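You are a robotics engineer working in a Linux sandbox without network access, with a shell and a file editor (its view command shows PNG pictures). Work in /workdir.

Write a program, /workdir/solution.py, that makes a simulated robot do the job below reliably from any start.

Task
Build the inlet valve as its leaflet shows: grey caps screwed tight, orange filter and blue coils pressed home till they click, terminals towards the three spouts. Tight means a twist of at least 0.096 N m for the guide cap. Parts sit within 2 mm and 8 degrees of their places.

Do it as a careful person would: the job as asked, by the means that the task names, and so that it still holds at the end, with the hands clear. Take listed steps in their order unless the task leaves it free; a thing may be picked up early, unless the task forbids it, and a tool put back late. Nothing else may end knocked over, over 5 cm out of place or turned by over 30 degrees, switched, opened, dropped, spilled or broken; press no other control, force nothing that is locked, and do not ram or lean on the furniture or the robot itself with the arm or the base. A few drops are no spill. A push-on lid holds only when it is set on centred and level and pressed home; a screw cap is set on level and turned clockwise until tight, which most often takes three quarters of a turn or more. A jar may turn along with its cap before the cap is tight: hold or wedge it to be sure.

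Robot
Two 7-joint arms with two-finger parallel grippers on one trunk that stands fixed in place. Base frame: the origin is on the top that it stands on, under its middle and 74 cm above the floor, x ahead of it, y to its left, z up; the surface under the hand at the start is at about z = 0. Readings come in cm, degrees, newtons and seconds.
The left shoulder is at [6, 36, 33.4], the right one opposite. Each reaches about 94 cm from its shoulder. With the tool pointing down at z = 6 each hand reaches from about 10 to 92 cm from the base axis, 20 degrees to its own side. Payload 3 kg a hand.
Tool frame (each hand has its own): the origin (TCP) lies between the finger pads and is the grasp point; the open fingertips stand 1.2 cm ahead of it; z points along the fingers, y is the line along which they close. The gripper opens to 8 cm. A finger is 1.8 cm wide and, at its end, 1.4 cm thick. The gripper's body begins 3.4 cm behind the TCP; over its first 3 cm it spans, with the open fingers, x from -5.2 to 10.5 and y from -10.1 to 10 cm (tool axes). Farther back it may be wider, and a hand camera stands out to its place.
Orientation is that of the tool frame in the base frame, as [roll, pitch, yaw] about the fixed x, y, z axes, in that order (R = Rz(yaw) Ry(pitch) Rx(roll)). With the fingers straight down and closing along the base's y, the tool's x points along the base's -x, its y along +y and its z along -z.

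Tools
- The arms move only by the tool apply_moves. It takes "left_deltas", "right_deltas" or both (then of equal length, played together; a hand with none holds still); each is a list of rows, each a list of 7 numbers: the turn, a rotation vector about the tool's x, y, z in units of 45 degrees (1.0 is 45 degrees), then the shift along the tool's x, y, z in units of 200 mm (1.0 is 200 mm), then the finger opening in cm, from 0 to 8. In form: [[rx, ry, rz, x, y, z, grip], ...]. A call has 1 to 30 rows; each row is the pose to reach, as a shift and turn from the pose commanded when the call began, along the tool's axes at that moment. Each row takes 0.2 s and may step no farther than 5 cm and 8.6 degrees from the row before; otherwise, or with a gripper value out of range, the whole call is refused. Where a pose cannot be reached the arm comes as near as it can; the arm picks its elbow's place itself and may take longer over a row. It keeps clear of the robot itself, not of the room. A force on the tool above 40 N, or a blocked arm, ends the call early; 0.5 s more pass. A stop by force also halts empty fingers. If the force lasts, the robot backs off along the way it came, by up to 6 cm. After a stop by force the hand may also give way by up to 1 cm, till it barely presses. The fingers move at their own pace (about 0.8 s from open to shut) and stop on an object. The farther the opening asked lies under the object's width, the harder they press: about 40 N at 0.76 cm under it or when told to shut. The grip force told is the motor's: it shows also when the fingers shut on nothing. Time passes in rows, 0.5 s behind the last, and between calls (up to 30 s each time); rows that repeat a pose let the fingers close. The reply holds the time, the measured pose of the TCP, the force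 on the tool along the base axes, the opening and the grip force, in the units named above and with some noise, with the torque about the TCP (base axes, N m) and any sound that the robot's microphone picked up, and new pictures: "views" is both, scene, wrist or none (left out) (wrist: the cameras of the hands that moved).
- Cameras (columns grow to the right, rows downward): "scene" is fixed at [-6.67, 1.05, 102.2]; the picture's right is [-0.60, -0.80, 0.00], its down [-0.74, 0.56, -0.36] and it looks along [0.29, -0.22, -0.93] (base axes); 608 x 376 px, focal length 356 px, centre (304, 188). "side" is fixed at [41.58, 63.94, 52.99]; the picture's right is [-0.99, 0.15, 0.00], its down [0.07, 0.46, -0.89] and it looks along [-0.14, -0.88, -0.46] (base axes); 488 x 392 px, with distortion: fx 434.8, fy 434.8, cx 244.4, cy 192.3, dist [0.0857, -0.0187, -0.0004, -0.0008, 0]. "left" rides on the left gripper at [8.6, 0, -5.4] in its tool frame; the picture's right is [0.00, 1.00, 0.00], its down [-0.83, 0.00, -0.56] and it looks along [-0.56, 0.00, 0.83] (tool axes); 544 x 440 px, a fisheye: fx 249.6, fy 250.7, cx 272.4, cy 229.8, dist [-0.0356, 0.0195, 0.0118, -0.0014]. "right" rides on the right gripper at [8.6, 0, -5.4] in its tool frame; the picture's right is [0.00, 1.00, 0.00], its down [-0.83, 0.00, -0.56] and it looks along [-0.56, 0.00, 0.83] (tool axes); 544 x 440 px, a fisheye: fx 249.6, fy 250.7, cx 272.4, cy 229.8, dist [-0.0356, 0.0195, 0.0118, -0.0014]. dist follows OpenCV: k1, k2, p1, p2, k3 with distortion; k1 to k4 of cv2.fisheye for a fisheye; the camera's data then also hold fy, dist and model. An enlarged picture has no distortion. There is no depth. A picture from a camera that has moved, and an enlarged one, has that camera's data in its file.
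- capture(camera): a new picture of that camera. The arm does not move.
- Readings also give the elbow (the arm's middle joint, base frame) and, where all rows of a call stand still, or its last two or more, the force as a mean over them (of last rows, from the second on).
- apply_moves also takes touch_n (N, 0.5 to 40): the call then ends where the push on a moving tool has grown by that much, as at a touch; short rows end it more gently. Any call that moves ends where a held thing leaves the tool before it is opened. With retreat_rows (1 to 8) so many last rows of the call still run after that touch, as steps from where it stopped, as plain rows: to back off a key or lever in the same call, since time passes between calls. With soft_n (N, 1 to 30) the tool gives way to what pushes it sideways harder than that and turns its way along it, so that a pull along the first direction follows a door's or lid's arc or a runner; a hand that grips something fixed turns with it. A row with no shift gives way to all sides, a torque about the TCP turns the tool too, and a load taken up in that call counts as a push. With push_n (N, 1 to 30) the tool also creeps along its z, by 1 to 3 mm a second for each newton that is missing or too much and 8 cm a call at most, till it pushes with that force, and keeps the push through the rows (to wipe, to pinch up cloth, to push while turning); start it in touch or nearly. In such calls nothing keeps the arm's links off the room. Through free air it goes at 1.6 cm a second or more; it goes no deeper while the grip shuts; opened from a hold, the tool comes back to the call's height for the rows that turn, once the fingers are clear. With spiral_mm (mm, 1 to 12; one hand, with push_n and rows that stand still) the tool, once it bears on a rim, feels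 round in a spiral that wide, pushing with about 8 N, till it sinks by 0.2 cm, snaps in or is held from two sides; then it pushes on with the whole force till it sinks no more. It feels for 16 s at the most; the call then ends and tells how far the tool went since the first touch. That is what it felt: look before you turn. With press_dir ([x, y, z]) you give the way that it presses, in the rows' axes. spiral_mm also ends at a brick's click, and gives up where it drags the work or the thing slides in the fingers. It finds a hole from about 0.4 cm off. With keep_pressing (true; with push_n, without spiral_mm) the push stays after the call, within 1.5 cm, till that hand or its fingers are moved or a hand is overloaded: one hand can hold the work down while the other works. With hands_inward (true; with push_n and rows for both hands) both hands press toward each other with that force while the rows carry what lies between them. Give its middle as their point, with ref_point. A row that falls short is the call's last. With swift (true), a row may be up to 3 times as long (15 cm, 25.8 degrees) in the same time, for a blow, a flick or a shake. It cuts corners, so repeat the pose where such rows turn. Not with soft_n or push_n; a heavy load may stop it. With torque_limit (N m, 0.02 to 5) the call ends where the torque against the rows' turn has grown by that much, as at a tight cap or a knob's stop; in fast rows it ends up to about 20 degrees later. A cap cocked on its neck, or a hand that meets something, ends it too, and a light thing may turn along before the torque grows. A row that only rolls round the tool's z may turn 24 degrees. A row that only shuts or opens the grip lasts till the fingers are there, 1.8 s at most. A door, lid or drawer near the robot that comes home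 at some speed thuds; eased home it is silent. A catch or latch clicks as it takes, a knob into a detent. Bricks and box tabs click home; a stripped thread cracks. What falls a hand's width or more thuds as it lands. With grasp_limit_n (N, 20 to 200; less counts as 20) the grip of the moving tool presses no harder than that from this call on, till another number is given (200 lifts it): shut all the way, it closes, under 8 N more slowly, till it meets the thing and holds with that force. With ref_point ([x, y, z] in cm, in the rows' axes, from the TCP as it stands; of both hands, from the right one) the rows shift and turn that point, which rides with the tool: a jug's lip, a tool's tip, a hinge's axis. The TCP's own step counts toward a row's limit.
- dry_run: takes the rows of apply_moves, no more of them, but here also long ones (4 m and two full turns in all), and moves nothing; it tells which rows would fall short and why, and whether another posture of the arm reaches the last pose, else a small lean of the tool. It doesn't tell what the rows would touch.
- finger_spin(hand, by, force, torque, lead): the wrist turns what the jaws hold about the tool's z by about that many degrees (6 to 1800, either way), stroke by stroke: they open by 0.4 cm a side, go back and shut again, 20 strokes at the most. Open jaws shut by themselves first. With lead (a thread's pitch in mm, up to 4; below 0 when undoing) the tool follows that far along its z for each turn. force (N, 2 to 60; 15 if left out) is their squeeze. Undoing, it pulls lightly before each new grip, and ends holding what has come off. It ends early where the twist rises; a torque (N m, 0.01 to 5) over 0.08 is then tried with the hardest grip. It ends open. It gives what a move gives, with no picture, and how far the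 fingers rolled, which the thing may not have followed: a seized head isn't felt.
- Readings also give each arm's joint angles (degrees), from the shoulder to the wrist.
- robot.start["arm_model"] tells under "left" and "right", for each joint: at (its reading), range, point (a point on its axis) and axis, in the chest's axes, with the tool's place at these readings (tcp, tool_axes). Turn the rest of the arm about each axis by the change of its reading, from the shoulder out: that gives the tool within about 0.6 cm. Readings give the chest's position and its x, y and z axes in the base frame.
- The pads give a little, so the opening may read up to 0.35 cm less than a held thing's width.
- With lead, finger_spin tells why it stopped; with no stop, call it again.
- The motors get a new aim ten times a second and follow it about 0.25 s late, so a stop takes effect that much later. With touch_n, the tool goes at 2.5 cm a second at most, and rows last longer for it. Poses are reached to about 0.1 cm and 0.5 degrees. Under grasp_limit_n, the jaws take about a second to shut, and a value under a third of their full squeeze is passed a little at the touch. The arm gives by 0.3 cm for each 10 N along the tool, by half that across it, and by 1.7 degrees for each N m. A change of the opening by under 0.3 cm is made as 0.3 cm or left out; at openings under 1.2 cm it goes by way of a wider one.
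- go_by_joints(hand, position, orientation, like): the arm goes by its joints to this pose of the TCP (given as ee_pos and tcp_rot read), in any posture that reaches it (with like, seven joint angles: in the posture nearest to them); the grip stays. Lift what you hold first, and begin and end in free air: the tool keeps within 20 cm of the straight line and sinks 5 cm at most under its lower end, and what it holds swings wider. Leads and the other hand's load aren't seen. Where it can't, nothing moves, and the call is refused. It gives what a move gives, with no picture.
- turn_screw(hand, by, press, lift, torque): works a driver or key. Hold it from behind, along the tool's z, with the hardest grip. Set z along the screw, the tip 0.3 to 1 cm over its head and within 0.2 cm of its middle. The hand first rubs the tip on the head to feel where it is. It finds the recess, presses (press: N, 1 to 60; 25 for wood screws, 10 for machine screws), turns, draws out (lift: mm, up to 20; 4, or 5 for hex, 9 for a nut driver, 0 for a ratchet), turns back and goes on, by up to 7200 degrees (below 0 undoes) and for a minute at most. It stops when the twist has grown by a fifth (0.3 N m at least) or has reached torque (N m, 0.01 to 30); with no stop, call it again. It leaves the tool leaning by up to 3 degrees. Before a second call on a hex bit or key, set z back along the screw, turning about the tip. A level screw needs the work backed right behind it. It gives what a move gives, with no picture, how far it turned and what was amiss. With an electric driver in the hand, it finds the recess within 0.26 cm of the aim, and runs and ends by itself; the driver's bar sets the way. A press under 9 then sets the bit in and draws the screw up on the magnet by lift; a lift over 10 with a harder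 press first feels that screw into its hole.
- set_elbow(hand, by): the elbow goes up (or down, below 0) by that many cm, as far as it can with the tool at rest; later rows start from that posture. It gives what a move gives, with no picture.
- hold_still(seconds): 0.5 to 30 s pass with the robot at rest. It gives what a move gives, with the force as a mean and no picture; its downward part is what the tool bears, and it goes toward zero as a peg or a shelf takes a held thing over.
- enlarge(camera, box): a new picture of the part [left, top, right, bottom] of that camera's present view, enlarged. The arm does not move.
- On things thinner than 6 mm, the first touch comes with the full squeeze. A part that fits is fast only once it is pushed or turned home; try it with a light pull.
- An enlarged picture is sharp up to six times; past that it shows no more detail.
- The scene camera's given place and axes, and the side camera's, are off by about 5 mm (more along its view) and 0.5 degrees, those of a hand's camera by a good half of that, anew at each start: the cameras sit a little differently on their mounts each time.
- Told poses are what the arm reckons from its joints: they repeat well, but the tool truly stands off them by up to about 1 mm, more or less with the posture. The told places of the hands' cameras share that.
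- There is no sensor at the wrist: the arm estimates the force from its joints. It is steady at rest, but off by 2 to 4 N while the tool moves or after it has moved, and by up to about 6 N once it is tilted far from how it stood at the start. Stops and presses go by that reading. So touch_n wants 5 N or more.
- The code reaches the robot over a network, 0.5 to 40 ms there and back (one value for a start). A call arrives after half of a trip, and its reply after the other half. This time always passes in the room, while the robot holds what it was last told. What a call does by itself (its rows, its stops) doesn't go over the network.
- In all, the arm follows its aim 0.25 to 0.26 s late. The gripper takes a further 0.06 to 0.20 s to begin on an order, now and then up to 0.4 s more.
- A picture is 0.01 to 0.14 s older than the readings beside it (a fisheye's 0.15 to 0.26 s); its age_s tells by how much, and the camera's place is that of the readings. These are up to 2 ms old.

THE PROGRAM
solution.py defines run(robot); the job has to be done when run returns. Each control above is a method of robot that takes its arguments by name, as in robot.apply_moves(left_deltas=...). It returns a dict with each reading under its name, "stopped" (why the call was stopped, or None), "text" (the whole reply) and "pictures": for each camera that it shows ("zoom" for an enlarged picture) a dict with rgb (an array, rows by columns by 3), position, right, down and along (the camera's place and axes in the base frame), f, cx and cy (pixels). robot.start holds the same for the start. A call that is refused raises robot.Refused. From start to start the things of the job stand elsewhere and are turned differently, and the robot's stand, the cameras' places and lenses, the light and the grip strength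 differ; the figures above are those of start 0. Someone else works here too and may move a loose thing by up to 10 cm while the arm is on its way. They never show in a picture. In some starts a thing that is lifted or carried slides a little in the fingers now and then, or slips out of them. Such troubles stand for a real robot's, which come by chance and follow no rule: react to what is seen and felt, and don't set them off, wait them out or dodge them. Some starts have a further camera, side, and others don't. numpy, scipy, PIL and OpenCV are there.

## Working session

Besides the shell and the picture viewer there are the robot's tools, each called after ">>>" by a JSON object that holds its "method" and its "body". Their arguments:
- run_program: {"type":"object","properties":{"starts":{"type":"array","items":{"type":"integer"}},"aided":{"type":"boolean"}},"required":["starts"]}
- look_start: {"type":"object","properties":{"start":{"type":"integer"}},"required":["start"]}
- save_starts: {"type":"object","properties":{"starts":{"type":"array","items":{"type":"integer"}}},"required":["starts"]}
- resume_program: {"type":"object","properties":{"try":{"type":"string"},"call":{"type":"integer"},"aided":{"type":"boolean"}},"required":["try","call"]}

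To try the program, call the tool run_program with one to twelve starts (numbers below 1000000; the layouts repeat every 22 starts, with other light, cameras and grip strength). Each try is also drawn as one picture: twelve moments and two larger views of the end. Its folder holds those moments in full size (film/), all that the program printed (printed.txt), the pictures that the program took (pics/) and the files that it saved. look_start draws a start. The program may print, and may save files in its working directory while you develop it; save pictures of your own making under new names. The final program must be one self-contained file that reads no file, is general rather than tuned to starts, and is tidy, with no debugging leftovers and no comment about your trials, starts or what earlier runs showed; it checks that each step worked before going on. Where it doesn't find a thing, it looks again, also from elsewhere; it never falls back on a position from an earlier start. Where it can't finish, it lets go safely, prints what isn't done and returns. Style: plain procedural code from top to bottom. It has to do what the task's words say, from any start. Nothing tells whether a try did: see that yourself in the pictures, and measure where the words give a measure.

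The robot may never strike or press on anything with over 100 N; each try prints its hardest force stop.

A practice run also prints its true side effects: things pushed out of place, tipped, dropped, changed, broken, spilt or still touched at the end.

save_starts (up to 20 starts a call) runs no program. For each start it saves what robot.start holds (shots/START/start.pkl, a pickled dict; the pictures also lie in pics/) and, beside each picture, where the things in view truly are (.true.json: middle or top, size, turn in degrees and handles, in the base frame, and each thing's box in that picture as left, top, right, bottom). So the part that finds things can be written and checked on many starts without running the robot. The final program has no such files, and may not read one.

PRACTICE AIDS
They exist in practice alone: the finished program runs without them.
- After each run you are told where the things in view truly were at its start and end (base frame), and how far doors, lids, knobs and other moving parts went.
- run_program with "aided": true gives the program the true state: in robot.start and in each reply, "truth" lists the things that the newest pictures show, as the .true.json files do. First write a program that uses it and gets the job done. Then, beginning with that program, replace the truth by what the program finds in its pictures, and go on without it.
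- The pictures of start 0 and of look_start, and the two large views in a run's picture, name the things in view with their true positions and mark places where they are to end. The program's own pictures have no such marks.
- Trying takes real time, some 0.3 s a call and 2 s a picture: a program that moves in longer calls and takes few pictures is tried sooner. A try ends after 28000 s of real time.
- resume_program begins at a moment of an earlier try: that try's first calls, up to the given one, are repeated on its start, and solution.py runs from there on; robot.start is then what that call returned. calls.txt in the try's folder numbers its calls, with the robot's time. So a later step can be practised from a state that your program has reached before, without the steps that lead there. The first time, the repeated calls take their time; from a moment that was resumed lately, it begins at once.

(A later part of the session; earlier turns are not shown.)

```bash
cd /workdir; cat src/g_work.py; cat src/c_camera.py
```

```text
# ---------------------------------------------------------------- taking a part and setting it down

NEARBY = [(0, 0)] + [(0.3, yaw) for yaw in range(0, 360, 90)]


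def look_at(hand, part):
    """Finds a loose part again from close by; one that is gone is forgotten."""
    kind, place = part["kind"], middle(part)
    view = close_view(hand, place, RADII[kind] + 2)
    if part.get("propped"):
        score, part["pose"] = 1.0, best_fit(view, part, [turn(Z, yaw)[:3, 0] * far for far, yaw in NEARBY], ON_BENCH)[1]
    else:
        score, part["pose"] = search(view, kind, place, 1.5)
    share = fit([view], part, ON_BENCH if tilt_of(part) < 1 else (0.3, 0.3, 0.1, 4, 4, 8))
    if score < 0.5 or share < 0.4:
        forget(part)
        bench["last seen"] = place
        raise Trouble(f"a {kind} is no longer where it was")


def grips_part(hand, width):
    return 0.3 * width < now[hand + "_opening"] < width + 0.4 and now[hand + "_gripper_force"] > 1


def go_in(act):
    """Takes the hand along an act's way to the pose over its goal."""
    unfinished.append(act["goal"])
    travel(act["hand"], act["posture"])
    for frame in act["way"][1:-1]:
        move(act["hand"], frame)


def withdraw(hand, height, back=Z):
    """Takes the hand back and up to a height, gently at first."""
    move(hand, pose(2 * back) @ tool(hand), pace=1.0, touch_n=15)
    if tool(hand)[2, 3] < height - 0.5:
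        move(hand, pose(back * (height - tool(hand)[2, 3]) / back[2]) @ tool(hand))


def way_back(act):
    """The shift from an act's goal to the pose before it."""
    return act["way"][-2][:3, 3] - act["goal"][:3, 3]


def go_out(act):
    """Takes the hand back along the way by which it came."""
    withdraw(act["hand"], act["way"][-2][2, 3], unit(way_back(act)))
    for frame in act["way"][-3::-1]:
        move(act["hand"], frame)
    unfinished.pop()


def take(plan):
    """Goes to a part, looks at it and lifts it, unless it turns out to need another plan."""
    hand, part = plan["hand"], plan["part"]
    set_opening(hand, plan["opening"])
    go_in(plan)
    look_at(hand, part)
    grasp = grasp_of(part, plan["hold"], *plan["manner"])
    if (grasp is None or norm(spin_of(inv(plan["goal"]) @ grasp["goal"])) > 20
            or angle_between(grasp["inside"][:3, 2], plan["inside"][:3, 2]) > 20 or add_room(grasp) == np.inf):
        return
    goal = grasp["goal"]
    if grasp["opening"] != plan["opening"]:
        set_opening(hand, grasp["opening"])
    move(hand, pose(way_back(plan)) @ goal)
    lower(hand, pose(3 * unit(way_back(plan))) @ goal)
    lower(hand, goal)
    set_opening(hand, 0.0, grasp_limit_n=20 if part["kind"] == "diaphragm" else 200)
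    if not grips_part(hand, grasp["width"]):
        set_opening(hand, grasp["opening"])
        raise Trouble(f"the fingers did not close on the {part['kind']}")
    missed = (inv(tool(hand)) @ goal)[:3, 3] * (1, 0, 1)
    held.update(hand=hand, kind=part["kind"], width=grasp["width"], inside=pose(missed) @ grasp["inside"],
                fits=plan["fits"] and grasp["fits"], misses=0, moves=part.get("moves", 0) + 1)
    forget(part)
    go_out(plan)
    look_at_held()


def check_grip():
    hand, kind = held["hand"], held["kind"]
    if not grips_part(hand, held["width"]):
        bench["last seen"] = tool(hand)[:3, 3]
        held.clear()
        raise Trouble(f"the {kind} has left the fingers")


def look_at_held():
    """Sees whether the part is still in the fingers, and whether it has slid in them."""
    let_settle()
    check_grip()
    hand, kind = held["hand"], held["kind"]
    frame = tool(hand)
    squashed = frame @ np.diag([1, now[hand + "_opening"] / held["width"] if kind == "diaphragm" else 1, 1, 1])
    part = dict(kind=kind, pose=squashed @ held["inside"])
    view = close_view(hand, middle(part), RADII[kind] + 0.8)
    across = unit(np.cross(frame[:3, 1], middle(part) - camera_of(view)[:3, 3]))
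    share, seen = best_fit(view, part, [across * slide for slide in (0, 0.25, -0.25, 0.5, -0.5)],
                           (0.12, 0.03, 0.12, 0.5, 3, 0.5), axes=frame[:3, :3])
    seen = inv(squashed) @ seen
    slide = (carry(seen, MIDDLES[kind]) - carry(held["inside"], MIDDLES[kind])) * (1, 0, 1)
    swivel = spin_of(seen @ inv(held["inside"]))[1]
    if share > 0.4 and (abs(dot(frame[:3, :3] @ slide, across)) > 0.13 or abs(swivel) > 3):
        centre = pose(carry(held["inside"], MIDDLES[kind]))
        held["inside"] = pose(slide) @ centre @ turn(Y, swivel) @ inv(centre) @ held["inside"]


def ease_off(hand):
    """Takes back most of the push with which the hand bears on something; a pull would undo a catch."""
    push = now[hand + "_force"][2]
    if push > 10:
        back = steps_between(tool(hand), raised(tool(hand), 0.03 * (push - 7)), 0.3, 8)
        command("apply_moves", **rows_for(hand, back))


def let_go():
    """Opens the fingers, and returns the part's kind and pose."""
    hand = held["hand"]
    part = dict(kind=held["kind"], pose=tool(hand) @ held["inside"])
    ease_off(hand)
    set_opening(hand, held["width"] + RELEASE)
    held.clear()
    return part


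def set_down():
    """Stands the held part on a free spot of the bench."""
    act = plan_put_down()
    if act is None:
        raise Trouble(f"there is no room to set the {held['kind']} down")
    hand, goal = act["hand"], act["goal"]
    go_in(act)
    lower(hand, raised(goal, 2))
    look_at_held()
    glide(hand, raised(goal, -min(0.3, lowest_point(goal, held["width"]) - 0.05)), pace=0.15, touch_n=6)
    check_grip()
    width, moves = held["width"], held["moves"]
    part = let_go()
    things.append(dict(settled(part["kind"], part["pose"]), moves=moves))
    set_opening(hand, min(8.0, max(width + 2, 2 * HALVES[part["kind"]][1] + 1)))
    move(hand, tool(hand) @ pose(-2 * Z), pace=1.0)
    go_out(act)


# ---------------------------------------------------------------- fitting a part

TWIST = 0.15  # in N m, at which a cap is taken to be tight; 0.096 is asked for
PITCH = 2  # of a cap's thread, in mm
LEAST_TURN, MOST_TURN = 270, 1080  # that a cap takes till it is tight


def check_fitted(hand, part):
    """Looks whether a fitted part is in the pose that it should have; one that has snapped in is surely there."""
    kind, home, centre = part["kind"], part["pose"], middle(part)
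    view = close_view(hand, centre, RADII[kind] + 1)
    share = fit([view], part, (0.08, 0.08, 0.3, 4, 4, 4), widths=(0.25, 0.15, 0.1, 0.06, 0.04, 0.03))
    off, sight = middle(part) - centre, unit(centre - camera_of(view)[:3, 3])
    if share < (0.55 if kind == "diaphragm" else 0.4) and not FITS[kind]["push"]:
        forget(part)
        raise Trouble(f"a {kind} is not at its place")
    if share > 0.55 and (norm(off - 0.6 * dot(off, sight) * sight) > 0.3 or norm(spin_of(inv(home) @ part["pose"])) > 7):
        del part["place"]
        raise Trouble(f"a {kind} does not sit right")
    part["pose"] = home


def seen_shift(hand, place):
    """How far from its reckoned position a place of the valve is seen to be; what belongs under it is checked."""
    kind, x, y = place
    under = part_at(({"plunger": "diaphragm", "cap": "plunger", "coil": "cap"}.get(kind), x, y))
    if kind in ("plunger", "cap") and not part_at(place):
        check_fitted(hand, under)
    guide = under if kind in ("plunger", "coil") else all_of("valve")[0]
    reckoned, target = guide["pose"], home_of(place)[:3, 3]
    share = fit([close_view(hand, target, 2.8)], guide, (0.15, 0.15, 0.05, 0.1, 0.1, 0.1))
    shift, guide["pose"] = carry(guide["pose"] @ inv(reckoned), target) - target, reckoned
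    if share < 0.3:
        raise Trouble(f"the place for the {kind} does not look as it should")
    return pose(shift)


def snapped():
    """Whether a catch was heard to take, and not to let go again."""
    sounds = " ".join(heard)
    return max(sounds.rfind("snap"), sounds.rfind("click")) > sounds.rfind("pop")


def press_home(hand, goal, kind):
    """Lowers the held part till it touches, feels for the hole if it is on the rim, pushes, and tells if it is in."""
    entry, rest, push = (FITS[kind][name] for name in ("entry", "rest", "push"))

    def left():
        return tool(hand)[2, 3] - goal[2, 3] - rest

    lower(hand, raised(goal, entry + 0.6))
    heard.clear()
    glide(hand, raised(goal, -0.3), pace=0.12, touch_n=6)
    check_grip()
    for width in (3, 5):
        if left() > 0.22 and not snapped():
            stand(hand, 3, push_n=10, spiral_mm=width)
    if left() > 0.22 or not push:
        return left() <= 0.22
    for force in (push, 30):
        if not snapped():
            stand(hand, 8, push_n=force)
    return snapped()


def stroke(hand, cap, way, start):
    """Gives a cap a part of a turn, clockwise if way is 1, and tells whether its twist has stopped the fingers."""
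    reply = command("finger_spin", hand=hand, by=way * STROKE, force=60, torque=TWIST, lead=way * PITCH)
    cap["turned"] += way * abs(reply["fingers rolled"])
    stopped, posture = reply["stopped"] or "", joints_of(hand)
    set_opening(hand, max(now[hand + "_opening"], 1.8))
    move(hand, start)
    if "passed its limit" in stopped or "blocked" in stopped:
        refused[hand].append(posture)
        raise Trouble("the arm can't turn the cap in this posture")
    return "torque" in stopped or "too hard" in stopped


def tighten(hand, cap):
    """Turns a cap till it is tight, or till the arm needs another posture. One that jams at once is undone."""
    start = tool(hand)
    while not cap["tight"] and cap["turned"] < MOST_TURN:
        cap["tight"] = stroke(hand, cap, 1, start)
        joints = joints_of(hand)
        if leeway(joints) < 5 or not glided(hand, joints[None], start, start @ turn(Z, STROKE + 20))[1][0]:
            break
    if cap["tight"] and cap["turned"] < LEAST_TURN:
        for _ in range(LEAST_TURN // STROKE + 1):
            stroke(hand, cap, -1, start)
        del cap["place"]
        raise Trouble("the cap jams on its thread")
    if not cap["tight"] and cap["turned"] >= MOST_TURN:
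        del cap["place"]
        raise Trouble("the cap turns and does not get tight")


def return_to(cap):
    """Takes the fingers to a cap that is on its thread but not tight, and goes on turning it."""
    hand, grip = usable[0], grasp_of(cap, 0, 0)
    act = plan_fitting(hand, grip, cap["place"], [thing for thing in things if thing is not cap])
    if act is None:
        raise Trouble("there is no way to get at a cap")
    set_opening(hand, grip["width"] + 1.4)
    travel(hand, act["posture"])
    goal = seen_shift(hand, cap["place"]) @ act["goal"]
    move(hand, act["way"][1])
    lower(hand, raised(goal, 3))
    lower(hand, raised(goal, 0.2))
    tighten(hand, cap)
    withdraw(hand, act["way"][1][2, 3])


def insert(place):
    """Fits the held part at its place."""
    hand, kind = held["hand"], held["kind"]
    act = plan_fitting(hand, held, place, things)
    if act is None or held["misses"] > 1:
        held["fits"] = False
        return
    travel(hand, act["posture"])
    home, over = seen_shift(hand, place) @ act["home"], act["way"][1]
    move(hand, over)
    held["misses"] += 1
    lower(hand, raised(home @ inv(held["inside"]), FITS[kind]["entry"] + 1.2))
    look_at_held()
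    if not press_home(hand, home @ inv(held["inside"]), kind):
        raise Trouble(f"the {kind} does not go in")
    if not FITS[kind]["push"]:
        check_grip()
    let_go()
    part = dict(kind=kind, pose=home, propped=True, place=place, turned=0, tight=kind != "cap")
    things.append(part)
    if kind == "cap":
        tighten(hand, part)
    withdraw(hand, over[2, 3])
    if FITS[kind]["push"] and not snapped():
        del part["place"]
        raise Trouble(f"the {kind} has come loose again")
    if kind != "cap":
        check_fitted(hand, part)
    part["pose"] = home_of(place) @ turn(Z, spin_of(inv(home_of(place)) @ home)[2])


# ---------------------------------------------------------------- the job

MOST_STEPS = 120
MOST_TROUBLES = 10


def endangered_parts():
    """The parts that the growing valve would put out of reach."""
    parts = [part for kind in FITS for part in loose(kind) if not part.get("safe")]
    for part in parts:
        part["safe"] = bool(when_due(part["kind"], plan_fetch, [part]))
    return [part for part in parts if not part["safe"]]


def plan_to_free(parts):
    """A grasp of one of these parts to set it out anew, or else of a part that is in the way of one."""
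    around = [part for kind in FITS for part in loose(kind) if any(0 < norm(middle(part) - middle(one)) < 12 for one in parts)]
    return plan_fetch(parts) or plan_fetch(parts, stretched=True) or plan_fetch(around)


def next_step(place):
    """Does the next thing that is needed to fill a place."""
    slack_caps = [cap for cap in all_of("cap") if "place" in cap and not cap["tight"]]
    if slack_caps:
        return_to(slack_caps[0])
        return
    if held:
        if held["fits"] and held["kind"] == place[0]:
            insert(place)
        else:
            set_down()
        return
    for kind in FITS:
        if len(all_of(kind)) < COUNTS[kind]:
            look_for(kind)
    due = [part for part in loose(place[0]) if middle(part)[2] > 3.5] or loose(place[0])
    plan = place == PLACES[0] and plan_to_free(endangered_parts()) or plan_direct(due, place) or plan_to_free(due)
    if plan is None:
        for part in due:
            forget(part)
        raise Trouble(f"there is no way to take a {place[0]}")
    take(plan)


def recover():
    """After a trouble: notes a part that has left the fingers, lets go of one that is fast, and lifts the hands."""
    command("hold_still", seconds=1)
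    if held and not grips_part(held["hand"], held["width"]):
        bench["last seen"] = tool(held["hand"])[:3, 3]
        held.clear()
    for hand in HANDS:
        for _ in range(2):
            if tool(hand)[2, 3] < HOVERS[-1] - 1:
                stopped = glide(hand, raised(tool(hand), HOVERS[-1] - tool(hand)[2, 3]), pace=1.0, touch_n=15)["stopped"]
                if stopped and held.get("hand") == hand:
                    part = let_go()
                    things.append(dict(part, propped=True))


def build():
    troubles = 0
    for _ in range(MOST_STEPS):
        place = next_place()
        if place is None or troubles > MOST_TROUBLES:
            return
        try:
            next_step(place)
        except Trouble as trouble:
            print(trouble)
            troubles += 1
            recover()


def finish():
    build()
    if held:
        set_down()
    for hand in HANDS:
        swing(hand, PARKED)


def run(given_robot):
    global robot
    robot = given_robot
    now.update(robot.start, settled=True)
    for hand in HANDS:
        asked[hand], mount[hand] = 8.0, np.eye(4)
        lenses[hand] = view_of(robot.start["pictures"][hand], hand)
    try:
        for hand in HANDS:
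            rise(hand, 38)
        take_stock()
        choose_builder()
        finish()
    except Trouble as trouble:
        print(trouble)
    missing = [place[0] for place in PLACES if not part_at(place)]
    print("Not fitted: " + ", ".join(missing) if missing else "The valve is built.")


# ---------------------------------------------------------------- cameras

def view_of(picture, hand):
    """A hand camera's picture with the pose at which the camera is told to be."""
    told = pose(picture["position"], np.column_stack([picture[axis] for axis in ("right", "down", "along")]))
    return dict(picture, hand=hand, told=told, tool=tool(hand), opening=now[hand + "_opening"])


def camera_of(view):
    return view["told"] @ mount[view["hand"]]


def pixels(view, points, camera=None):
    """Where points of the base frame show in a picture."""
    camera = camera_of(view) if camera is None else camera
    local = (points - camera[:3, 3]) @ camera[:3, :3]
    if view.get("model") == "fisheye":
        angle = np.minimum(np.arctan2(np.hypot(local[..., :1], local[..., 1:2]), local[..., 2:]), 1.5)
        flat = unit(local[..., :2]) * angle * np.polyval([*view["dist"][::-1], 1], angle ** 2)
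    else:
        flat = local[..., :2] / np.maximum(local[..., 2:], 0.1)
    return flat * (view["f"], view.get("fy", view["f"])) + (view["cx"], view["cy"])


def sample(image, places):
    """The image's values at a grid of pixel places, zero outside of it."""
    if not places.size:
        return np.zeros(places.shape[:2] + image.shape[2:])
    return cv2.remap(image, places.astype(np.float32), None, cv2.INTER_LINEAR)


def let_settle():
    """Waits till a picture shows the arm at rest."""
    if not now["settled"]:
        command("hold_still", seconds=0.5)


def wide_view(hand):
    let_settle()
    view = view_of(command("capture", camera=hand)["pictures"][hand], hand)
    if hand not in bench_tint:
        learn_bench_tint(view)
    return view


def close_view(hand, point, radius):
    """An enlarged picture of what lies within a radius of a point."""
    let_settle()
    lens = lenses[hand]
    camera = tool(hand) @ inv(lens["tool"]) @ lens["told"] @ mount[hand]
    half = lens["f"] * np.arctan(radius / norm(point - camera[:3, 3]))
    size = np.array(lens["rgb"].shape[1::-1]) - 1.0
    centre = np.clip(pixels(lens, point, camera), half, size - half)
    return view_of(command("enlarge", camera=hand, box=[*map(float, centre - half), *map(float, centre + half)])
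                   ["pictures"]["zoom"], hand)
```

```bash
cd /workdir; cat src/b_motion.py; cat dev/x4.py; cat /tmp/cfg.py; cat dev/harness.py; cat ev.sh
```

```text
# ---------------------------------------------------------------- clearance

MAP_CORNER = np.array([-15.0, -100.0, 0.0])
MAP_CELLS = (106, 150, 45)  # of 1 cm each
TALLEST = 28  # what is taken to stand wherever the bench top has not been seen
HOVER = 14.0  # the height of the TCP between two steps
HOVERS = (HOVER, 12.0)  # the lower one is for where the wrist can't bend enough
SWING_MARGINS = np.array([2, 5.2, 0, 2.1, 0, 0, 2.1, 0])  # by how much a swing needs wider gaps than a glide


def free_space(points):
    """How far points are from the walls and from the foreign things on the bench."""
    cells = np.moveaxis(points - MAP_CORNER, -1, 0)
    mapped = ndimage.map_coordinates(bench["distance"], cells, order=1, mode="nearest")
    return np.minimum(mapped, np.minimum(points[..., 1] - bench["side wall"], bench["far wall"] - points[..., 0]))


def balls_at(hand, joints):
    """The centres of an arm's balls for each posture; the left arm is the right one's mirror image."""
    axes, origins = link_frames("right", joints)
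    return (origins[:, BALL_LINK] + np.einsum("nkij,kj->nki", axes[:, BALL_LINK], BALLS[:, 1:4])) * (1, MIRROR[hand], 1)


def arm_gaps(hand, joints, other_joints):
    """For each posture: the arm's gaps to itself, to the other arm, to the camera pole, to the stand, to the
    room and to the postures that were refused, then the hand's gaps to the stand and to the room."""
    centres, radii = balls_at(hand, joints), BALLS[:, 4]
    first, second = BALL_PAIRS
    own = norm(centres[:, first] - centres[:, second], axis=-1) - radii[first] - radii[second]
    partner = cdist(centres.reshape(-1, 3), balls_at(other(hand), other_joints)[0]) - radii - 0.8
    pole = CAMERA_POLE[1] - CAMERA_POLE[0]
    along = np.clip(dot(centres - CAMERA_POLE[0], pole) / dot(pole, pole), 0, 1)
    pole = norm(centres - CAMERA_POLE[0] - along[..., None] * pole, axis=-1) - 5.5
    drums = [drum(RADII[thing["kind"]], 0, top_of(thing), PLAIN, 0, *middle(thing)[:2]) for thing in things]
    room, stand = np.minimum(free_space(centres) - 1.0 * ~OF_HAND, centres[..., 2]), np.full(pole.shape, 30.0)
    low = (centres[..., 2] < 24) & (BALL_LINK >= 2)
    near = distances(np.vstack([SHAPES["stand"]] + drums), centres[low])
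    stand[low] = (near[:, :len(STAND_MARGINS)] - STAND_MARGINS).min(-1) + 0.9
    room[low] = np.minimum(room[low], near[:, len(STAND_MARGINS):].min(-1, initial=np.inf))
    unlike = np.abs((np.atleast_2d(joints)[:, None] - np.reshape(refused[hand], (-1, 7))) / (4, 4, 4, 4, 4, 4, 20))
    arm = (BALL_LINK >= 2) & ~OF_HAND
    gaps = [own, partner.min(-1).reshape(pole.shape) - radii, pole - radii, (stand - radii)[:, arm], (room - radii)[:, arm],
            unlike.max(-1) - 2, (stand - radii)[:, OF_HAND], (room - radii)[:, OF_HAND]]
    return np.column_stack([gap.min(1, initial=30) for gap in gaps])


def top_of(thing):
    return (HULLS[thing["kind"]] @ thing["pose"][2, :3]).max() + thing["pose"][2, 3]


@lru_cache(maxsize=None)
def hand_model(opening):
    """The gripper's solids, its body with a margin, and points on their edges."""
    solids = hand_solids(opening)
    solids[6:, 2:4] += 0.25
    solids[6:, 6:8] += (-0.25, 0.25)
    return solids, np.vstack([edges_of(solids[:6], 0.6)[:, :3], corners_of(solids), edges_of(solids[6:], 1.2)[:, :3]])


def gap_between(solids, points, frame, thing):
    """How near a body, given by solids and points in its own frame, comes to a thing; 2 cm at the most."""
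    kind = thing["kind"]
    change = inv(thing["pose"]) @ frame
    local = carry(change, points)
    near = local[(np.abs(local - MIDDLES[kind]) < HALVES[kind] + 2).all(1)]
    back = carry(inv(change), HULLS[kind])
    back = back[((back > points.min(0) - 2) & (back < points.max(0) + 2)).all(1)]
    return min(distances(SHAPES[kind], near).min(initial=2), distances(solids, back).min(initial=2))


def stand_gap(points):
    return (distances(SHAPES["stand"], points) - STAND_MARGINS).min()


def hand_gap(frame, opening, obstacles):
    """How near the gripper comes to the room and to these things on its way down to a pose."""
    solids, points = hand_model(round(opening, 1))
    placed = carry(frame, points)
    if placed[:, 2].min() < 0.1:
        return -1.0
    gap = min(free_space(placed).min() - 0.3, 2 * stand_gap(placed))
    for thing in obstacles:
        if gap > 0 and norm(middle(thing) - frame[:3, 3]) < RADII[thing["kind"]] + 15:
            gap = min([gap] + [gap_between(solids, points, raised(frame, up), thing) for up in (0, 1)])
    return gap


# ---------------------------------------------------------------- planning the arm's way

def steps_between(start, goal, shift, degrees):
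    """Poses along the straight way, each within a shift and a turn of the one before."""
    move, spin = goal[:3, 3] - start[:3, 3], spin_of(inv(start) @ goal)
    count = int(max(1, np.ceil(norm(move) / shift), np.ceil(norm(spin) / degrees)))
    return [pose(move * k / count) @ start @ turn(spin, k / count) for k in range(1, count + 1)]


def glided(hand, joints, start, goal):
    """Where postures end after a glide from one pose to another, and which of them get there."""
    good = np.ones(len(joints), bool)
    for frame in steps_between(start, goal, 8, 25):
        joints, short = follow(hand, joints, frame)
        good &= (short < 0.05) & (leeway(joints) > 1.5)
    return joints, good


def reach(hand, way):
    """The cost and the posture in which to begin a pass along straight lines through these poses.

    The hand's own room at poses down among the things is left to a closer check.
    """
    joints = postures(hand, way[0])
    joints = joints[leeway(joints) > 3]
    passed = [joints[::1 + len(joints) // 30]]
    for start, goal in zip(way, way[1:]):
        joints, good = glided(hand, passed[-1], start, goal)
        passed = [joints[good] for joints in passed + [joints]]
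    if not len(passed[0]):
        return np.inf, None
    passed = np.array(passed)
    gaps = np.array([arm_gaps(hand, joints, PARKED) for joints in passed])
    gaps[[False] + [frame[2, 3] < 8.5 for frame in way[1:]], :, -2:] = 30
    swing_gaps = gaps[0] - SWING_MARGINS
    agility = np.linalg.svd(jacobians(hand, *link_frames(hand, passed.reshape(-1, 7))), compute_uv=False)[:, -1]
    cost = (np.abs(passed[0] - joints_of(hand)).max(1) / 120 + 4 * (swing_gaps.min(1) < 0.6)
            + np.maximum(0, 5 - np.minimum(gaps.min(0), swing_gaps)[:, :-2].min(1)) ** 2 / 5
            + np.maximum(0, 15 - leeway(passed).min(0)) ** 2 / 60
            + np.maximum(0, 7 - agility.reshape(len(passed), -1).min(0)) ** 2 / 5)
    cost[gaps.min((0, 2)) < 0.6] = np.inf
    return cost.min(), passed[0, cost.argmin()]


def change_cost(hand):
    """The cost of having to park the other arm first."""
    return 1.5 if np.abs(joints_of(other(hand)) - PARKED).max() > 8 else 0.0


def repeat_cost(act):
    """The cost of an act for being like those that did not work."""
    return 4 * sum((np.abs(act["goal"] - goal) < (0.3, 0.3, 0.3, 1.5)).all() for goal in unfinished) if "goal" in act else 0


def cheapest(acts, *checks):
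    """The act that costs about the least. Each check adds its cost, and is made only where it may matter."""
    queue = sorted((act["cost"] + change_cost(act["hand"]) + repeat_cost(act), 0, number * 0.618 % 1, number)
                   for number, act in enumerate(acts))
    best, worth_trying = None, np.inf
    while queue and queue[0][0] < worth_trying:
        cost, passed, order, number = heapq.heappop(queue)
        more = checks[passed](acts[number])
        acts[number]["cost"] += more
        worth_trying -= 0.05 if passed else 0
        if passed + 1 < len(checks):
            heapq.heappush(queue, (cost + more - 0.5, passed + 1, order, number))
        elif cost + more < np.inf and (best is None or cost + more < best[0]):
            best = cost + more, acts[number]
            worth_trying = min(worth_trying, cost + more - 0.5)


def add_way(act, ways):
    """Gives an act the best of these ways, each with its cost, and the posture to begin it in."""
    least, ends = np.inf, postures(act["hand"], ways[0][1][-1])
    if len(ends) and (arm_gaps(act["hand"], ends, PARKED)[:, :-2].min(1) > 0.3).any():
        for cost, way in sorted(ways, key=lambda choice: choice[0]):
            more, posture = reach(act["hand"], way) if cost + 2 < least else (np.inf, None)
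            if cost + more < least:
                least = cost + more
                act.update(way=way, posture=posture)
    return least


def add_descent(act):
    """Plans the way down to a goal on the bench; near a shoulder the hand may have to glide in from outside."""
    goal = act["goal"]
    outward = min(((goal[:3, 3] - shoulder) * (1, 1, 0) for shoulder in SHOULDER.values()), key=norm)
    ways = [((HOVER - height) / 3, [raised(goal, height - goal[2, 3]), goal]) for height in (*HOVERS, 9)]
    if norm(outward) < 30:
        ways += [(cost + 1.5, [pose(9 * unit(outward)) @ way[0], *way]) for cost, way in ways]
        ways += [(4, [pose(far * unit(outward) + 2 * Z) @ raised(goal, 5), raised(goal, 5), goal]) for far in (3, 6)]
        ways += [(4, [raised(goal, 4.5), goal])]
    if norm(outward) < 24:
        opening = act.get("opening", 4)
        if "part" in act and goal[2, 2] > -0.9 and all(hand_gap(goal @ pose(-far * Z), opening, things) > 0.1 for far in (1.5, 3, 5)):
            ways += [(4, [goal @ pose(-far * Z), goal]) for far in (7, 10)]
        points = hand_model(round(opening, 1))[1]
        ways = [(cost, way) for cost, way in ways if all(
            stand_gap(carry(frame, points)) > 0.05 for leg in zip(way, way[1:]) for frame in steps_between(*leg, 2, 30))]
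    return add_way(act, ways) if ways else np.inf


def add_sighting(act):
    """Plans the way down to a goal on the valve, by a pose from which the camera sees the target steeply."""
    goal, ways = act["goal"], []
    for height in HOVERS:
        over = raised(goal, height - goal[2, 3])
        sight = act["target"] - carry(over, CAMERA)
        for slant in np.radians([6, 18, 31]):
            ray = goal[:3, :3] @ (-np.sin(slant), 0, np.cos(slant))
            way = [pose(sight - ray * sight[2] / ray[2]) @ over, over, goal] + act.get("after", [])
            ways.append((2 * slant + (HOVER - height) / 4, way))
    return add_way(act, ways)


def joint_line(start, goal):
    return np.linspace(start, goal, int(np.abs(goal - start).max() / 3) + 2)


def route(hand, goal, margin):
    """Postures through which the arm can swing from where it is to the goal posture, or None."""
    ends, resting_arm = np.array([joints_of(hand), goal]), joints_of(other(hand))
    end_gaps = arm_gaps(hand, ends, resting_arm)

    def clear(joints):
        away = np.abs(joints[:, None] - ends).max(-1)
        wanted = np.minimum(margin + SWING_MARGINS, (end_gaps - 0.3 + 0.05 * away[..., None]).min(1))
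        return (arm_gaps(hand, joints, resting_arm) >= wanted).all(1) & ((leeway(joints) > 3) | (away.min(1) < 9))

    if clear(joint_line(*ends)).all():
        return [goal]
    stops = [PARKED[None], (PARKED + ends) / 2]
    for joints in ends[:, None]:
        for _ in range(5):
            joints = follow(hand, joints, raised(tool_at(hand, joints), 7))[0]
            stops.append(joints)
    stops = np.vstack(stops)
    chance = np.random.default_rng()
    for scatter in (20, 45):
        share = chance.random((200, 1))
        mixed = share * chance.choice(stops, 200) + (1 - share) * chance.choice(stops, 200)
        stops = np.vstack([stops, np.clip(mixed + chance.normal(0, scatter, mixed.shape), *(LIMITS + (8, -8)).T)])
    stops = np.vstack([ends, stops[clear(stops)]])
    cost = np.abs(stops[:, None] - stops).max(-1) + norm(stops[:, None] - stops, axis=-1) / 2 + 30
    checked = set()
    for _ in range(1500):
        towards = dijkstra(cost, indices=1, return_predecessors=True)[1]
        if towards[0] < 0:
            break
        path = [0]
        while path[-1] != 1:
            path.append(towards[path[-1]])
        for leg in zip(path, path[1:]):
            if leg not in checked and not clear(joint_line(*stops[list(leg)])).all():
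                cost[leg] = cost[leg[::-1]] = 0
                break
            checked.add(leg)
        else:
            return [*stops[path[1:-1]], goal]
    return None


def short_legs(hand, start, goal):
    """Splits a swing into legs on which the tool neither strays far from the straight line nor sinks.

    High up the robot may end a leg in a posture of its own choice, so that the legs are kept very short there.
    """
    places = link_frames(hand, joint_line(start, goal))[1][:, 6]
    stray = norm(places - np.linspace(places[0], places[-1], len(places)), axis=1).max()
    sure = places[-1, 2] < 42 or np.abs(goal - start)[:6].max() < 11 or goal is PARKED
    if sure and stray < 15 and places[:, 2].min() > min(places[0, 2], places[-1, 2]) - 3:
        return [goal]
    half = (start + goal) / 2
    return short_legs(hand, start, half) + short_legs(hand, half, goal)


# ---------------------------------------------------------------- moving

def command(name, **arguments):
    try:
        reply = getattr(robot, name)(**arguments)
    except robot.Refused as refusal:
        raise Trouble(f"{name} was refused: {refusal}")
    now.update(reply, settled=name in ("hold_still", "capture", "enlarge"))
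    heard.extend(line for line in reply["text"].splitlines() if line.startswith("heard"))
    return reply


def rows_for(hand, frames):
    changes = [inv(tool(hand)) @ frame for frame in frames]
    return {hand + "_deltas": [[*map(float, spin_of(change) / 45), *map(float, change[:3, 3] / 20), float(asked[hand])]
                               for change in changes]}


def glide(hand, goal, pace=3.0, **options):
    """Takes the tool straight to a pose, pace cm a row."""
    pace = max(pace, norm(goal[:3, 3] - tool(hand)[:3, 3]) / 29)
    reply = command("apply_moves", **rows_for(hand, steps_between(tool(hand), goal, pace, 8)), **options)
    if not reply["stopped"] and norm(goal[:3, 3] - tool(hand)[:3, 3]) > 0.8:
        refused[hand].extend([joints_of(hand), follow(hand, joints_of(hand)[None], goal)[0][0]])
        raise Trouble(f"the {hand} hand does not get to where it should")
    return reply


def move(hand, goal, **options):
    """A glide that is to meet nothing."""
    if glide(hand, goal, **options)["stopped"]:
        raise Trouble(f"the {hand} hand was {now['stopped']}")


def lower(hand, goal):
    """A glide down among the things, which ends at a light touch."""
    move(hand, goal, pace=1.0, touch_n=8)


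def stand(hand, rows, **options):
    """Rows that keep the pose, for the fingers or for a push."""
    return command("apply_moves", **rows_for(hand, [tool(hand)] * rows), **options)


def set_opening(hand, opening, **options):
    asked[hand] = opening
    return stand(hand, 1, **options)


def rise(hand, height):
    if tool(hand)[2, 3] < height - 0.5:
        move(hand, raised(tool(hand), height - tool(hand)[2, 3]))


def go_by_joints(hand, joints):
    frame = tool_at(hand, joints)
    angles = Rotation.from_matrix(frame[:3, :3]).as_euler("xyz", degrees=True)
    return command("go_by_joints", hand=hand, position=frame[:3, 3].tolist(), orientation=angles.tolist(),
                   like=joints.tolist())


def swing_leg(hand, start, stop):
    """Goes from one posture to the next, by halves or by a glide if need be; tells whether it kept to the plan."""
    try:
        stopped = go_by_joints(hand, stop)["stopped"]
    except Trouble:
        if np.abs(stop - start).max() > 15:
            return swing_leg(hand, start, (start + stop) / 2) and swing_leg(hand, (start + stop) / 2, stop)
        refused[hand].append(stop)
        stopped = glide(hand, tool_at(hand, stop))["stopped"]
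    if stopped:
        refused[hand].append(joints_of(hand))
        go_by_joints(hand, start)
        raise Trouble(f"the {hand} arm was {stopped}")
    return norm(balls_at(hand, stop) - balls_at(hand, joints_of(hand)), axis=-1).max() < 8


def swing(hand, goal):
    """Takes the arm to a posture by its joints."""
    for _ in range(4):
        if np.abs(joints_of(hand) - goal).max() < 1:
            return
        stops = route(hand, goal, 2.5) or route(hand, goal, 1.2) or route(hand, goal, 0.5)
        if stops is None:
            break
        stops = [end for leg in zip([joints_of(hand)] + stops, stops) for end in short_legs(hand, *leg)]
        if all(swing_leg(hand, *leg) for leg in zip([joints_of(hand)] + stops, stops)):
            return
    if goal is not PARKED:
        refused[hand].append(goal)
    raise Trouble(f"the {hand} arm finds no way to the posture planned")


def travel(hand, goal):
    """Parks the other arm and takes this one to a posture."""
    if change_cost(hand):
        swing(other(hand), PARKED)
    swing(hand, goal)


# ---- forced slips in the real flow (dev only)
_ODDS = dict(filter=0.7, diaphragm=0.45, plunger=0.7, cap=0.35, coil=0.3)
_LAST = 8
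_arm = {}; _rng = []
MOST_TROUBLES = 22
_take4 = take
def take(plan):
    if not _rng: _rng.append(np.random.default_rng(int(abs(middle(all_of('coil')[0])[0] * 1e5))))
    key = next_place()
    if plan['kind'] == key[0] and key not in _arm:
        _arm[key] = True; _arm['count'] = int(_rng[0].integers(2, 10)) if _rng[0].random() < _ODDS[key[0]] else 0
    _take4(plan)
_command4 = command
def command(name, **k):
    h = held.get('hand')
    moving = h and (name == 'go_by_joints' and k['hand'] == h or name == 'apply_moves' and np.abs(np.array(k.get(h + '_deltas', [[0] * 7]))[:, :6]).max() > 0.02)
    if moving and _arm.get('count'):
        _arm['count'] -= 1
        if not _arm['count']:
            L('SLIP', held['kind'], carry(tool(h) @ held['inside'], MIDDLES[held['kind']]))
            set_opening(h, held['width'] + 1.5); r = set_opening(h, 0.0); r['stopped'] = now['stopped'] = 'stopped: the held thing left the tool'
            return r
    return _command4(name, **k)
_next_place4 = next_place
def build():
    global PLACES
    troubles = 0
    for _ in range(MOST_STEPS):
        place = next_place()
        if place is None or PLACES.index(place) >= _LAST or troubles > MOST_TROUBLES: return
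        try: next_step(place)
        except Trouble as trouble:
            print(trouble); troubles += 1; recover()
_LAST = 2
_ODDS.update(filter=1, diaphragm=1)


# ================================================================ dev harness
import pickle, time, re, traceback, builtins
np.set_printoptions(precision=2, suppress=True, linewidth=200)
_log = open('log.txt', 'w'); _views = []; _calls = [0]; _t0 = time.time()
_KIND = {'valve diaphragm': 'diaphragm', 'valve plunger': 'plunger', 'guide cap': 'cap', 'valve coil': 'coil', 'inlet filter': 'filter'}
def L(*a): builtins.print(*a, file=_log, flush=True)
def print(*a): L('!!', *a); builtins.print(str(a[0])[:90])
def _truth(kind, at):
    c = [t for t in now.get('truth') or [] if _KIND.get(t['name']) == kind]
    if not c: return ''
    t = min(c, key=lambda t: norm(np.array(t['centre']) - at)); return f"TRUE {t['centre']} tilt {t['tilt']} yaw {t['yaw']}"
_command = command
def command(name, **k):
    _calls[0] += 1
    try: r = _command(name, **k)
    except Trouble as e: L(f'  #{_calls[0]} REFUSED', str(e)[:250], np.round(k.get('like', []))); raise
    h = k.get('hand') or k.get('camera') or next((h for h in HANDS if h + '_deltas' in k), None)
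    if name in ('apply_moves', 'go_by_joints', 'finger_spin'):
        o = {a: b for a, b in k.items() if not a.endswith('deltas') and a not in ('hand', 'position', 'orientation', 'like')}
        extra = [l.split('; the commanded')[0].replace('the force on the tool changed by as much as was asked', 'TOUCH') for l in r['text'].split('\n') if l.strip() and not re.match(r'(left_|right_|time|chest|stops so far|about the tool|Picture|picture|left joints|right joints)', l)]
        d = f"dq {np.abs(joints_of(h) - k['like']).max():.0f}" if 'like' in k else f"n{len(k[h + '_deltas'])}" if name == 'apply_moves' else ''
        L(f"  #{_calls[0]} {r['time_s']:.0f}s {name[:2]} {h[0]} {d} {o or ''} {tool(h)[:3, 3]} q{joints_of(h).round().astype(int)} F{r[h + '_force']} op {r[h + '_opening']} {r[h + '_gripper_force']}", *[e[:330] for e in extra])
    return r
_view_of = view_of
def view_of(p, hand):
    v = _view_of(p, hand); v['n'] = _calls[0]; return v
def _slim(v): return {k: x for k, x in v.items() if k in ('position','right','down','along','f','fy','cx','cy','dist','model','hand','told','tool','opening','n','aim','posture')}
_fit = fit
def fit(views, thing, leeways, **k):
    import sys; who = sys._getframe(2).f_code.co_name; p0 = thing['pose'].copy(); m0 = middle(thing)
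    if who in ('best_fit', 'examine'): return _fit(views, thing, leeways, **k)
    rec = dict(who=who, views=[_slim(v) for v in views], kind=thing['kind'], start=p0, things=[dict(t) for t in things if t is not thing], mount=dict(mount), tint=dict(bench_tint), truth=now.get('truth'), leeways=leeways, k=k)
    s = _fit(views, thing, leeways, **k); rec.update(end=thing['pose'].copy(), share=s); _views.append(rec)
    A = k.get('axes', np.eye(3))
    L(f" fit[{len(_views) - 1}] {who} {thing['kind']} share {s:.2f} at {middle(thing)} tilt {tilt_of(thing):.1f} moved {(middle(thing) - m0) @ A} {spin_of(thing['pose'] @ inv(p0)) @ A}", _truth(thing['kind'], middle(thing)) if who != 'find' else '')
    return s
_best_fit = best_fit
def best_fit(view, thing, shifts, leeways, **k):
    import sys; who = sys._getframe(1).f_code.co_name; p0 = thing['pose'].copy(); m0 = middle(thing)
    rec = dict(who=who, views=[_slim(view)], kind=thing['kind'], start=p0, things=[dict(t) for t in things if t is not thing], mount=dict(mount), tint=dict(bench_tint), truth=now.get('truth'), leeways=leeways, k=k, shifts=shifts)
    s, p = _best_fit(view, thing, shifts, leeways, **k); rec.update(end=p, share=s); _views.append(rec)
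    A = k.get('axes', np.eye(3)); t = dict(thing, pose=p)
    L(f" fit[{len(_views) - 1}] {who} {thing['kind']} share {s:.2f} at {middle(t)} tilt {tilt_of(t):.1f} moved {(middle(t) - m0) @ A} {spin_of(p @ inv(p0)) @ A}", _truth(thing['kind'], middle(t)))
    return s, p
_search = search
def search(view, kind, place, radius):
    import sys; who = sys._getframe(2).f_code.co_name
    s, f = _search(view, kind, place, radius)
    if who == 'look_at': L(f" search {who[:7]} {kind} {s:.2f} {carry(f, MIDDLES[kind])} off {norm((carry(f, MIDDLES[kind]) - place)[:2]):.2f} tilt {angle_between(f[:3, 2], Z):.0f}")
    return s, f
_take = take
def take(p):
    L(f"TAKE {p['kind']} {p['hand']} at {middle(p['part'])} hold {p['hold']} {p['manner'][1]} {p['manner'][3:]} lean {np.degrees(np.arcsin(-p['goal'][2, 0])):.0f} fits {p['fits']} cost {p['cost']:.1f} open {p['opening']:.1f} way {len(p['way'])} h{p['way'][-2][2, 3]:.0f} #{_calls[0]} real {time.time() - _t0:.0f}"); _take(p)
_plan_put_down = plan_put_down
def plan_put_down():
    a = _plan_put_down()
    if a: L(f"PUT {held['kind']} at {np.array(a['spot'])} lean {np.degrees(np.arcsin(-a['goal'][2, 0])):.0f} tilt {angle_between((a['goal'] @ held['inside'])[:3, 2], Z):.0f} cost {a['cost']:.1f} goal z {a['goal'][2, 3]:.2f} #{_calls[0]}")
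    return a
_insert = insert
def insert(place): L('INSERT', place, f'#{_calls[0]}'); _insert(place)
_press_home = press_home
def press_home(hand, goal, *a):
    L(' goal', goal[:3, 3]); r = _press_home(hand, goal, *a); L(' LEFT', held['kind'], tool(hand)[:3, 3] - goal[:3, 3], r); return r
_choose_builder = choose_builder
def choose_builder():
    _choose_builder(); bench['BUILT'] = 1; pickle.dump([{k: x for k, x in v.items() if k != 'colours'} for v in bench['survey']], open('survey.pkl', 'wb')); L('BUILDER', usable, {h: (mount[h][:3, 3], spin_of(mount[h])) for h in HANDS}, bench['side wall'], bench['far wall'], len(things), f'real {time.time() - _t0:.0f}')
    pickle.dump((things, dict({k: v for k, v in bench.items() if k not in ('views', 'distance', 'survey')}, real=1, usable=usable, views=[_slim(v) for v in bench['views']], mount=mount, tint=bench_tint)), open('stock.pkl', 'wb'))
_exams = []; _seen = []
_two_views = two_views
def two_views(*a):
    v = _two_views(*a); _seen[:] = v or []; return v
_examine = examine
def examine(kind, frames):
    _seen.clear(); t0 = time.process_time(); p = _examine(kind, frames)
    _exams.append(dict(kind=kind, frames=frames, views=[_slim(v) for v in _seen], things=[dict(t) for t in things], mount=dict(mount), tint=dict(bench_tint), truth=now.get('truth'), result=dict(p)))
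    L(f"EXAM[{len(_exams) - 1}] {kind} n{len(frames)} share {p['share']:.2f} at {middle(p)} tilt {tilt_of(p):.0f} {p.get('propped')}", _truth(kind, middle(p)), f'{time.process_time() - t0:.0f}s'); return p
_likely_matches = likely_matches
def likely_matches(kind, views):
    m = _likely_matches(kind, views)
    if 'BUILT' in bench:
        _exams.append(dict(kind=kind, scan=[_slim(v) for v in views], things=[dict(t) for t in things], mount=dict(mount), tint=dict(bench_tint), truth=now.get('truth')))
        L(f"CAND[{len(_exams) - 1}] {kind} {len(m)}", *[f"{s:.2f}{carry(f, MIDDLES[kind])[:2].round(1)}" for s, f, v in m[:6]], [t['centre'] for t in now.get('truth') or [] if _KIND.get(t['name']) == kind and not any(norm(np.array(t['centre']) - middle(k)) < 0.9 for k in all_of(kind))])
    return m
_states = {}
_STATE = ('things', 'bench', 'mount', 'bench_tint', 'asked', 'held', 'usable', 'refused', 'fitting_costs', 'unfinished')
_next_step = next_step
def next_step(place):
    st = {k: globals()[k] for k in _STATE}; st['bench'] = {k: v for k, v in bench.items() if k not in ('views', 'distance', 'survey')}
    _states[_calls[0]] = pickle.dumps(st); L(f'STEP #{_calls[0]}'); _next_step(place)
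import resource
_cpu = {}
def _timed(name):
    f = globals()[name]
    def g(*a, **k):
        t = time.process_time()
        try: return f(*a, **k)
        finally: _cpu[name] = _cpu.get(name, 0) + time.process_time() - t
    globals()[name] = g
for _n in ('take_stock', 'plan_put_down', 'plan_fetch', 'plan_direct', 'plan_fitting', 'route', 'fit', 'search', 'draw_map', 'command'): _timed(_n)
RESUME = None
_run = run
def _resume(r):
    global robot
    robot = r; folder, call = RESUME
    states, lens = pickle.load(open(f'/workdir/runs/{folder}/states.pkl', 'rb'))
    for k, v in pickle.loads(states[call]).items(): globals()[k].extend(v) if isinstance(v, list) else globals()[k].update(v)
    lenses.update(lens); now.update(r.start, settled=False); _calls[0] = call; bench['views'] = []; bench['survey'] = pickle.load(open(f'/workdir/runs/{folder}/survey.pkl', 'rb')); pickle.dump(bench['survey'], open('survey.pkl', 'wb')); draw_map([])
    finish()
def run(r):
    try: _resume(r) if RESUME else _run(r)
    except Exception: L(traceback.format_exc()); builtins.print(traceback.format_exc()[-300:])
    pickle.dump((_states, lenses), open('states.pkl', 'wb')); pickle.dump(_views, open('fits.pkl', 'wb')); pickle.dump(_exams, open('exams.pkl', 'wb')); L(f"END {now['time_s']:.0f}s real {time.time() - _t0:.0f} cpu {time.process_time():.0f} rss {resource.getrusage(0).ru_maxrss >> 10}", {k: round(v) for k, v in _cpu.items()})
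#!/bin/sh
# ev.sh run start : events only
grep -E "^(TAKE|SLIP|EXAM|CAND|PUT|INSERT|!!|BUILDER|END| LEFT| fit\[[0-9]+\] (look|seen|sits|chec))|REFUSED|Traceback|Error" /workdir/runs/$1_start$2/log.txt | sed -E 's/ +/ /g; s/\[ /[/g; s/ \]/]/g' | cut -c1-${3:-200}
```

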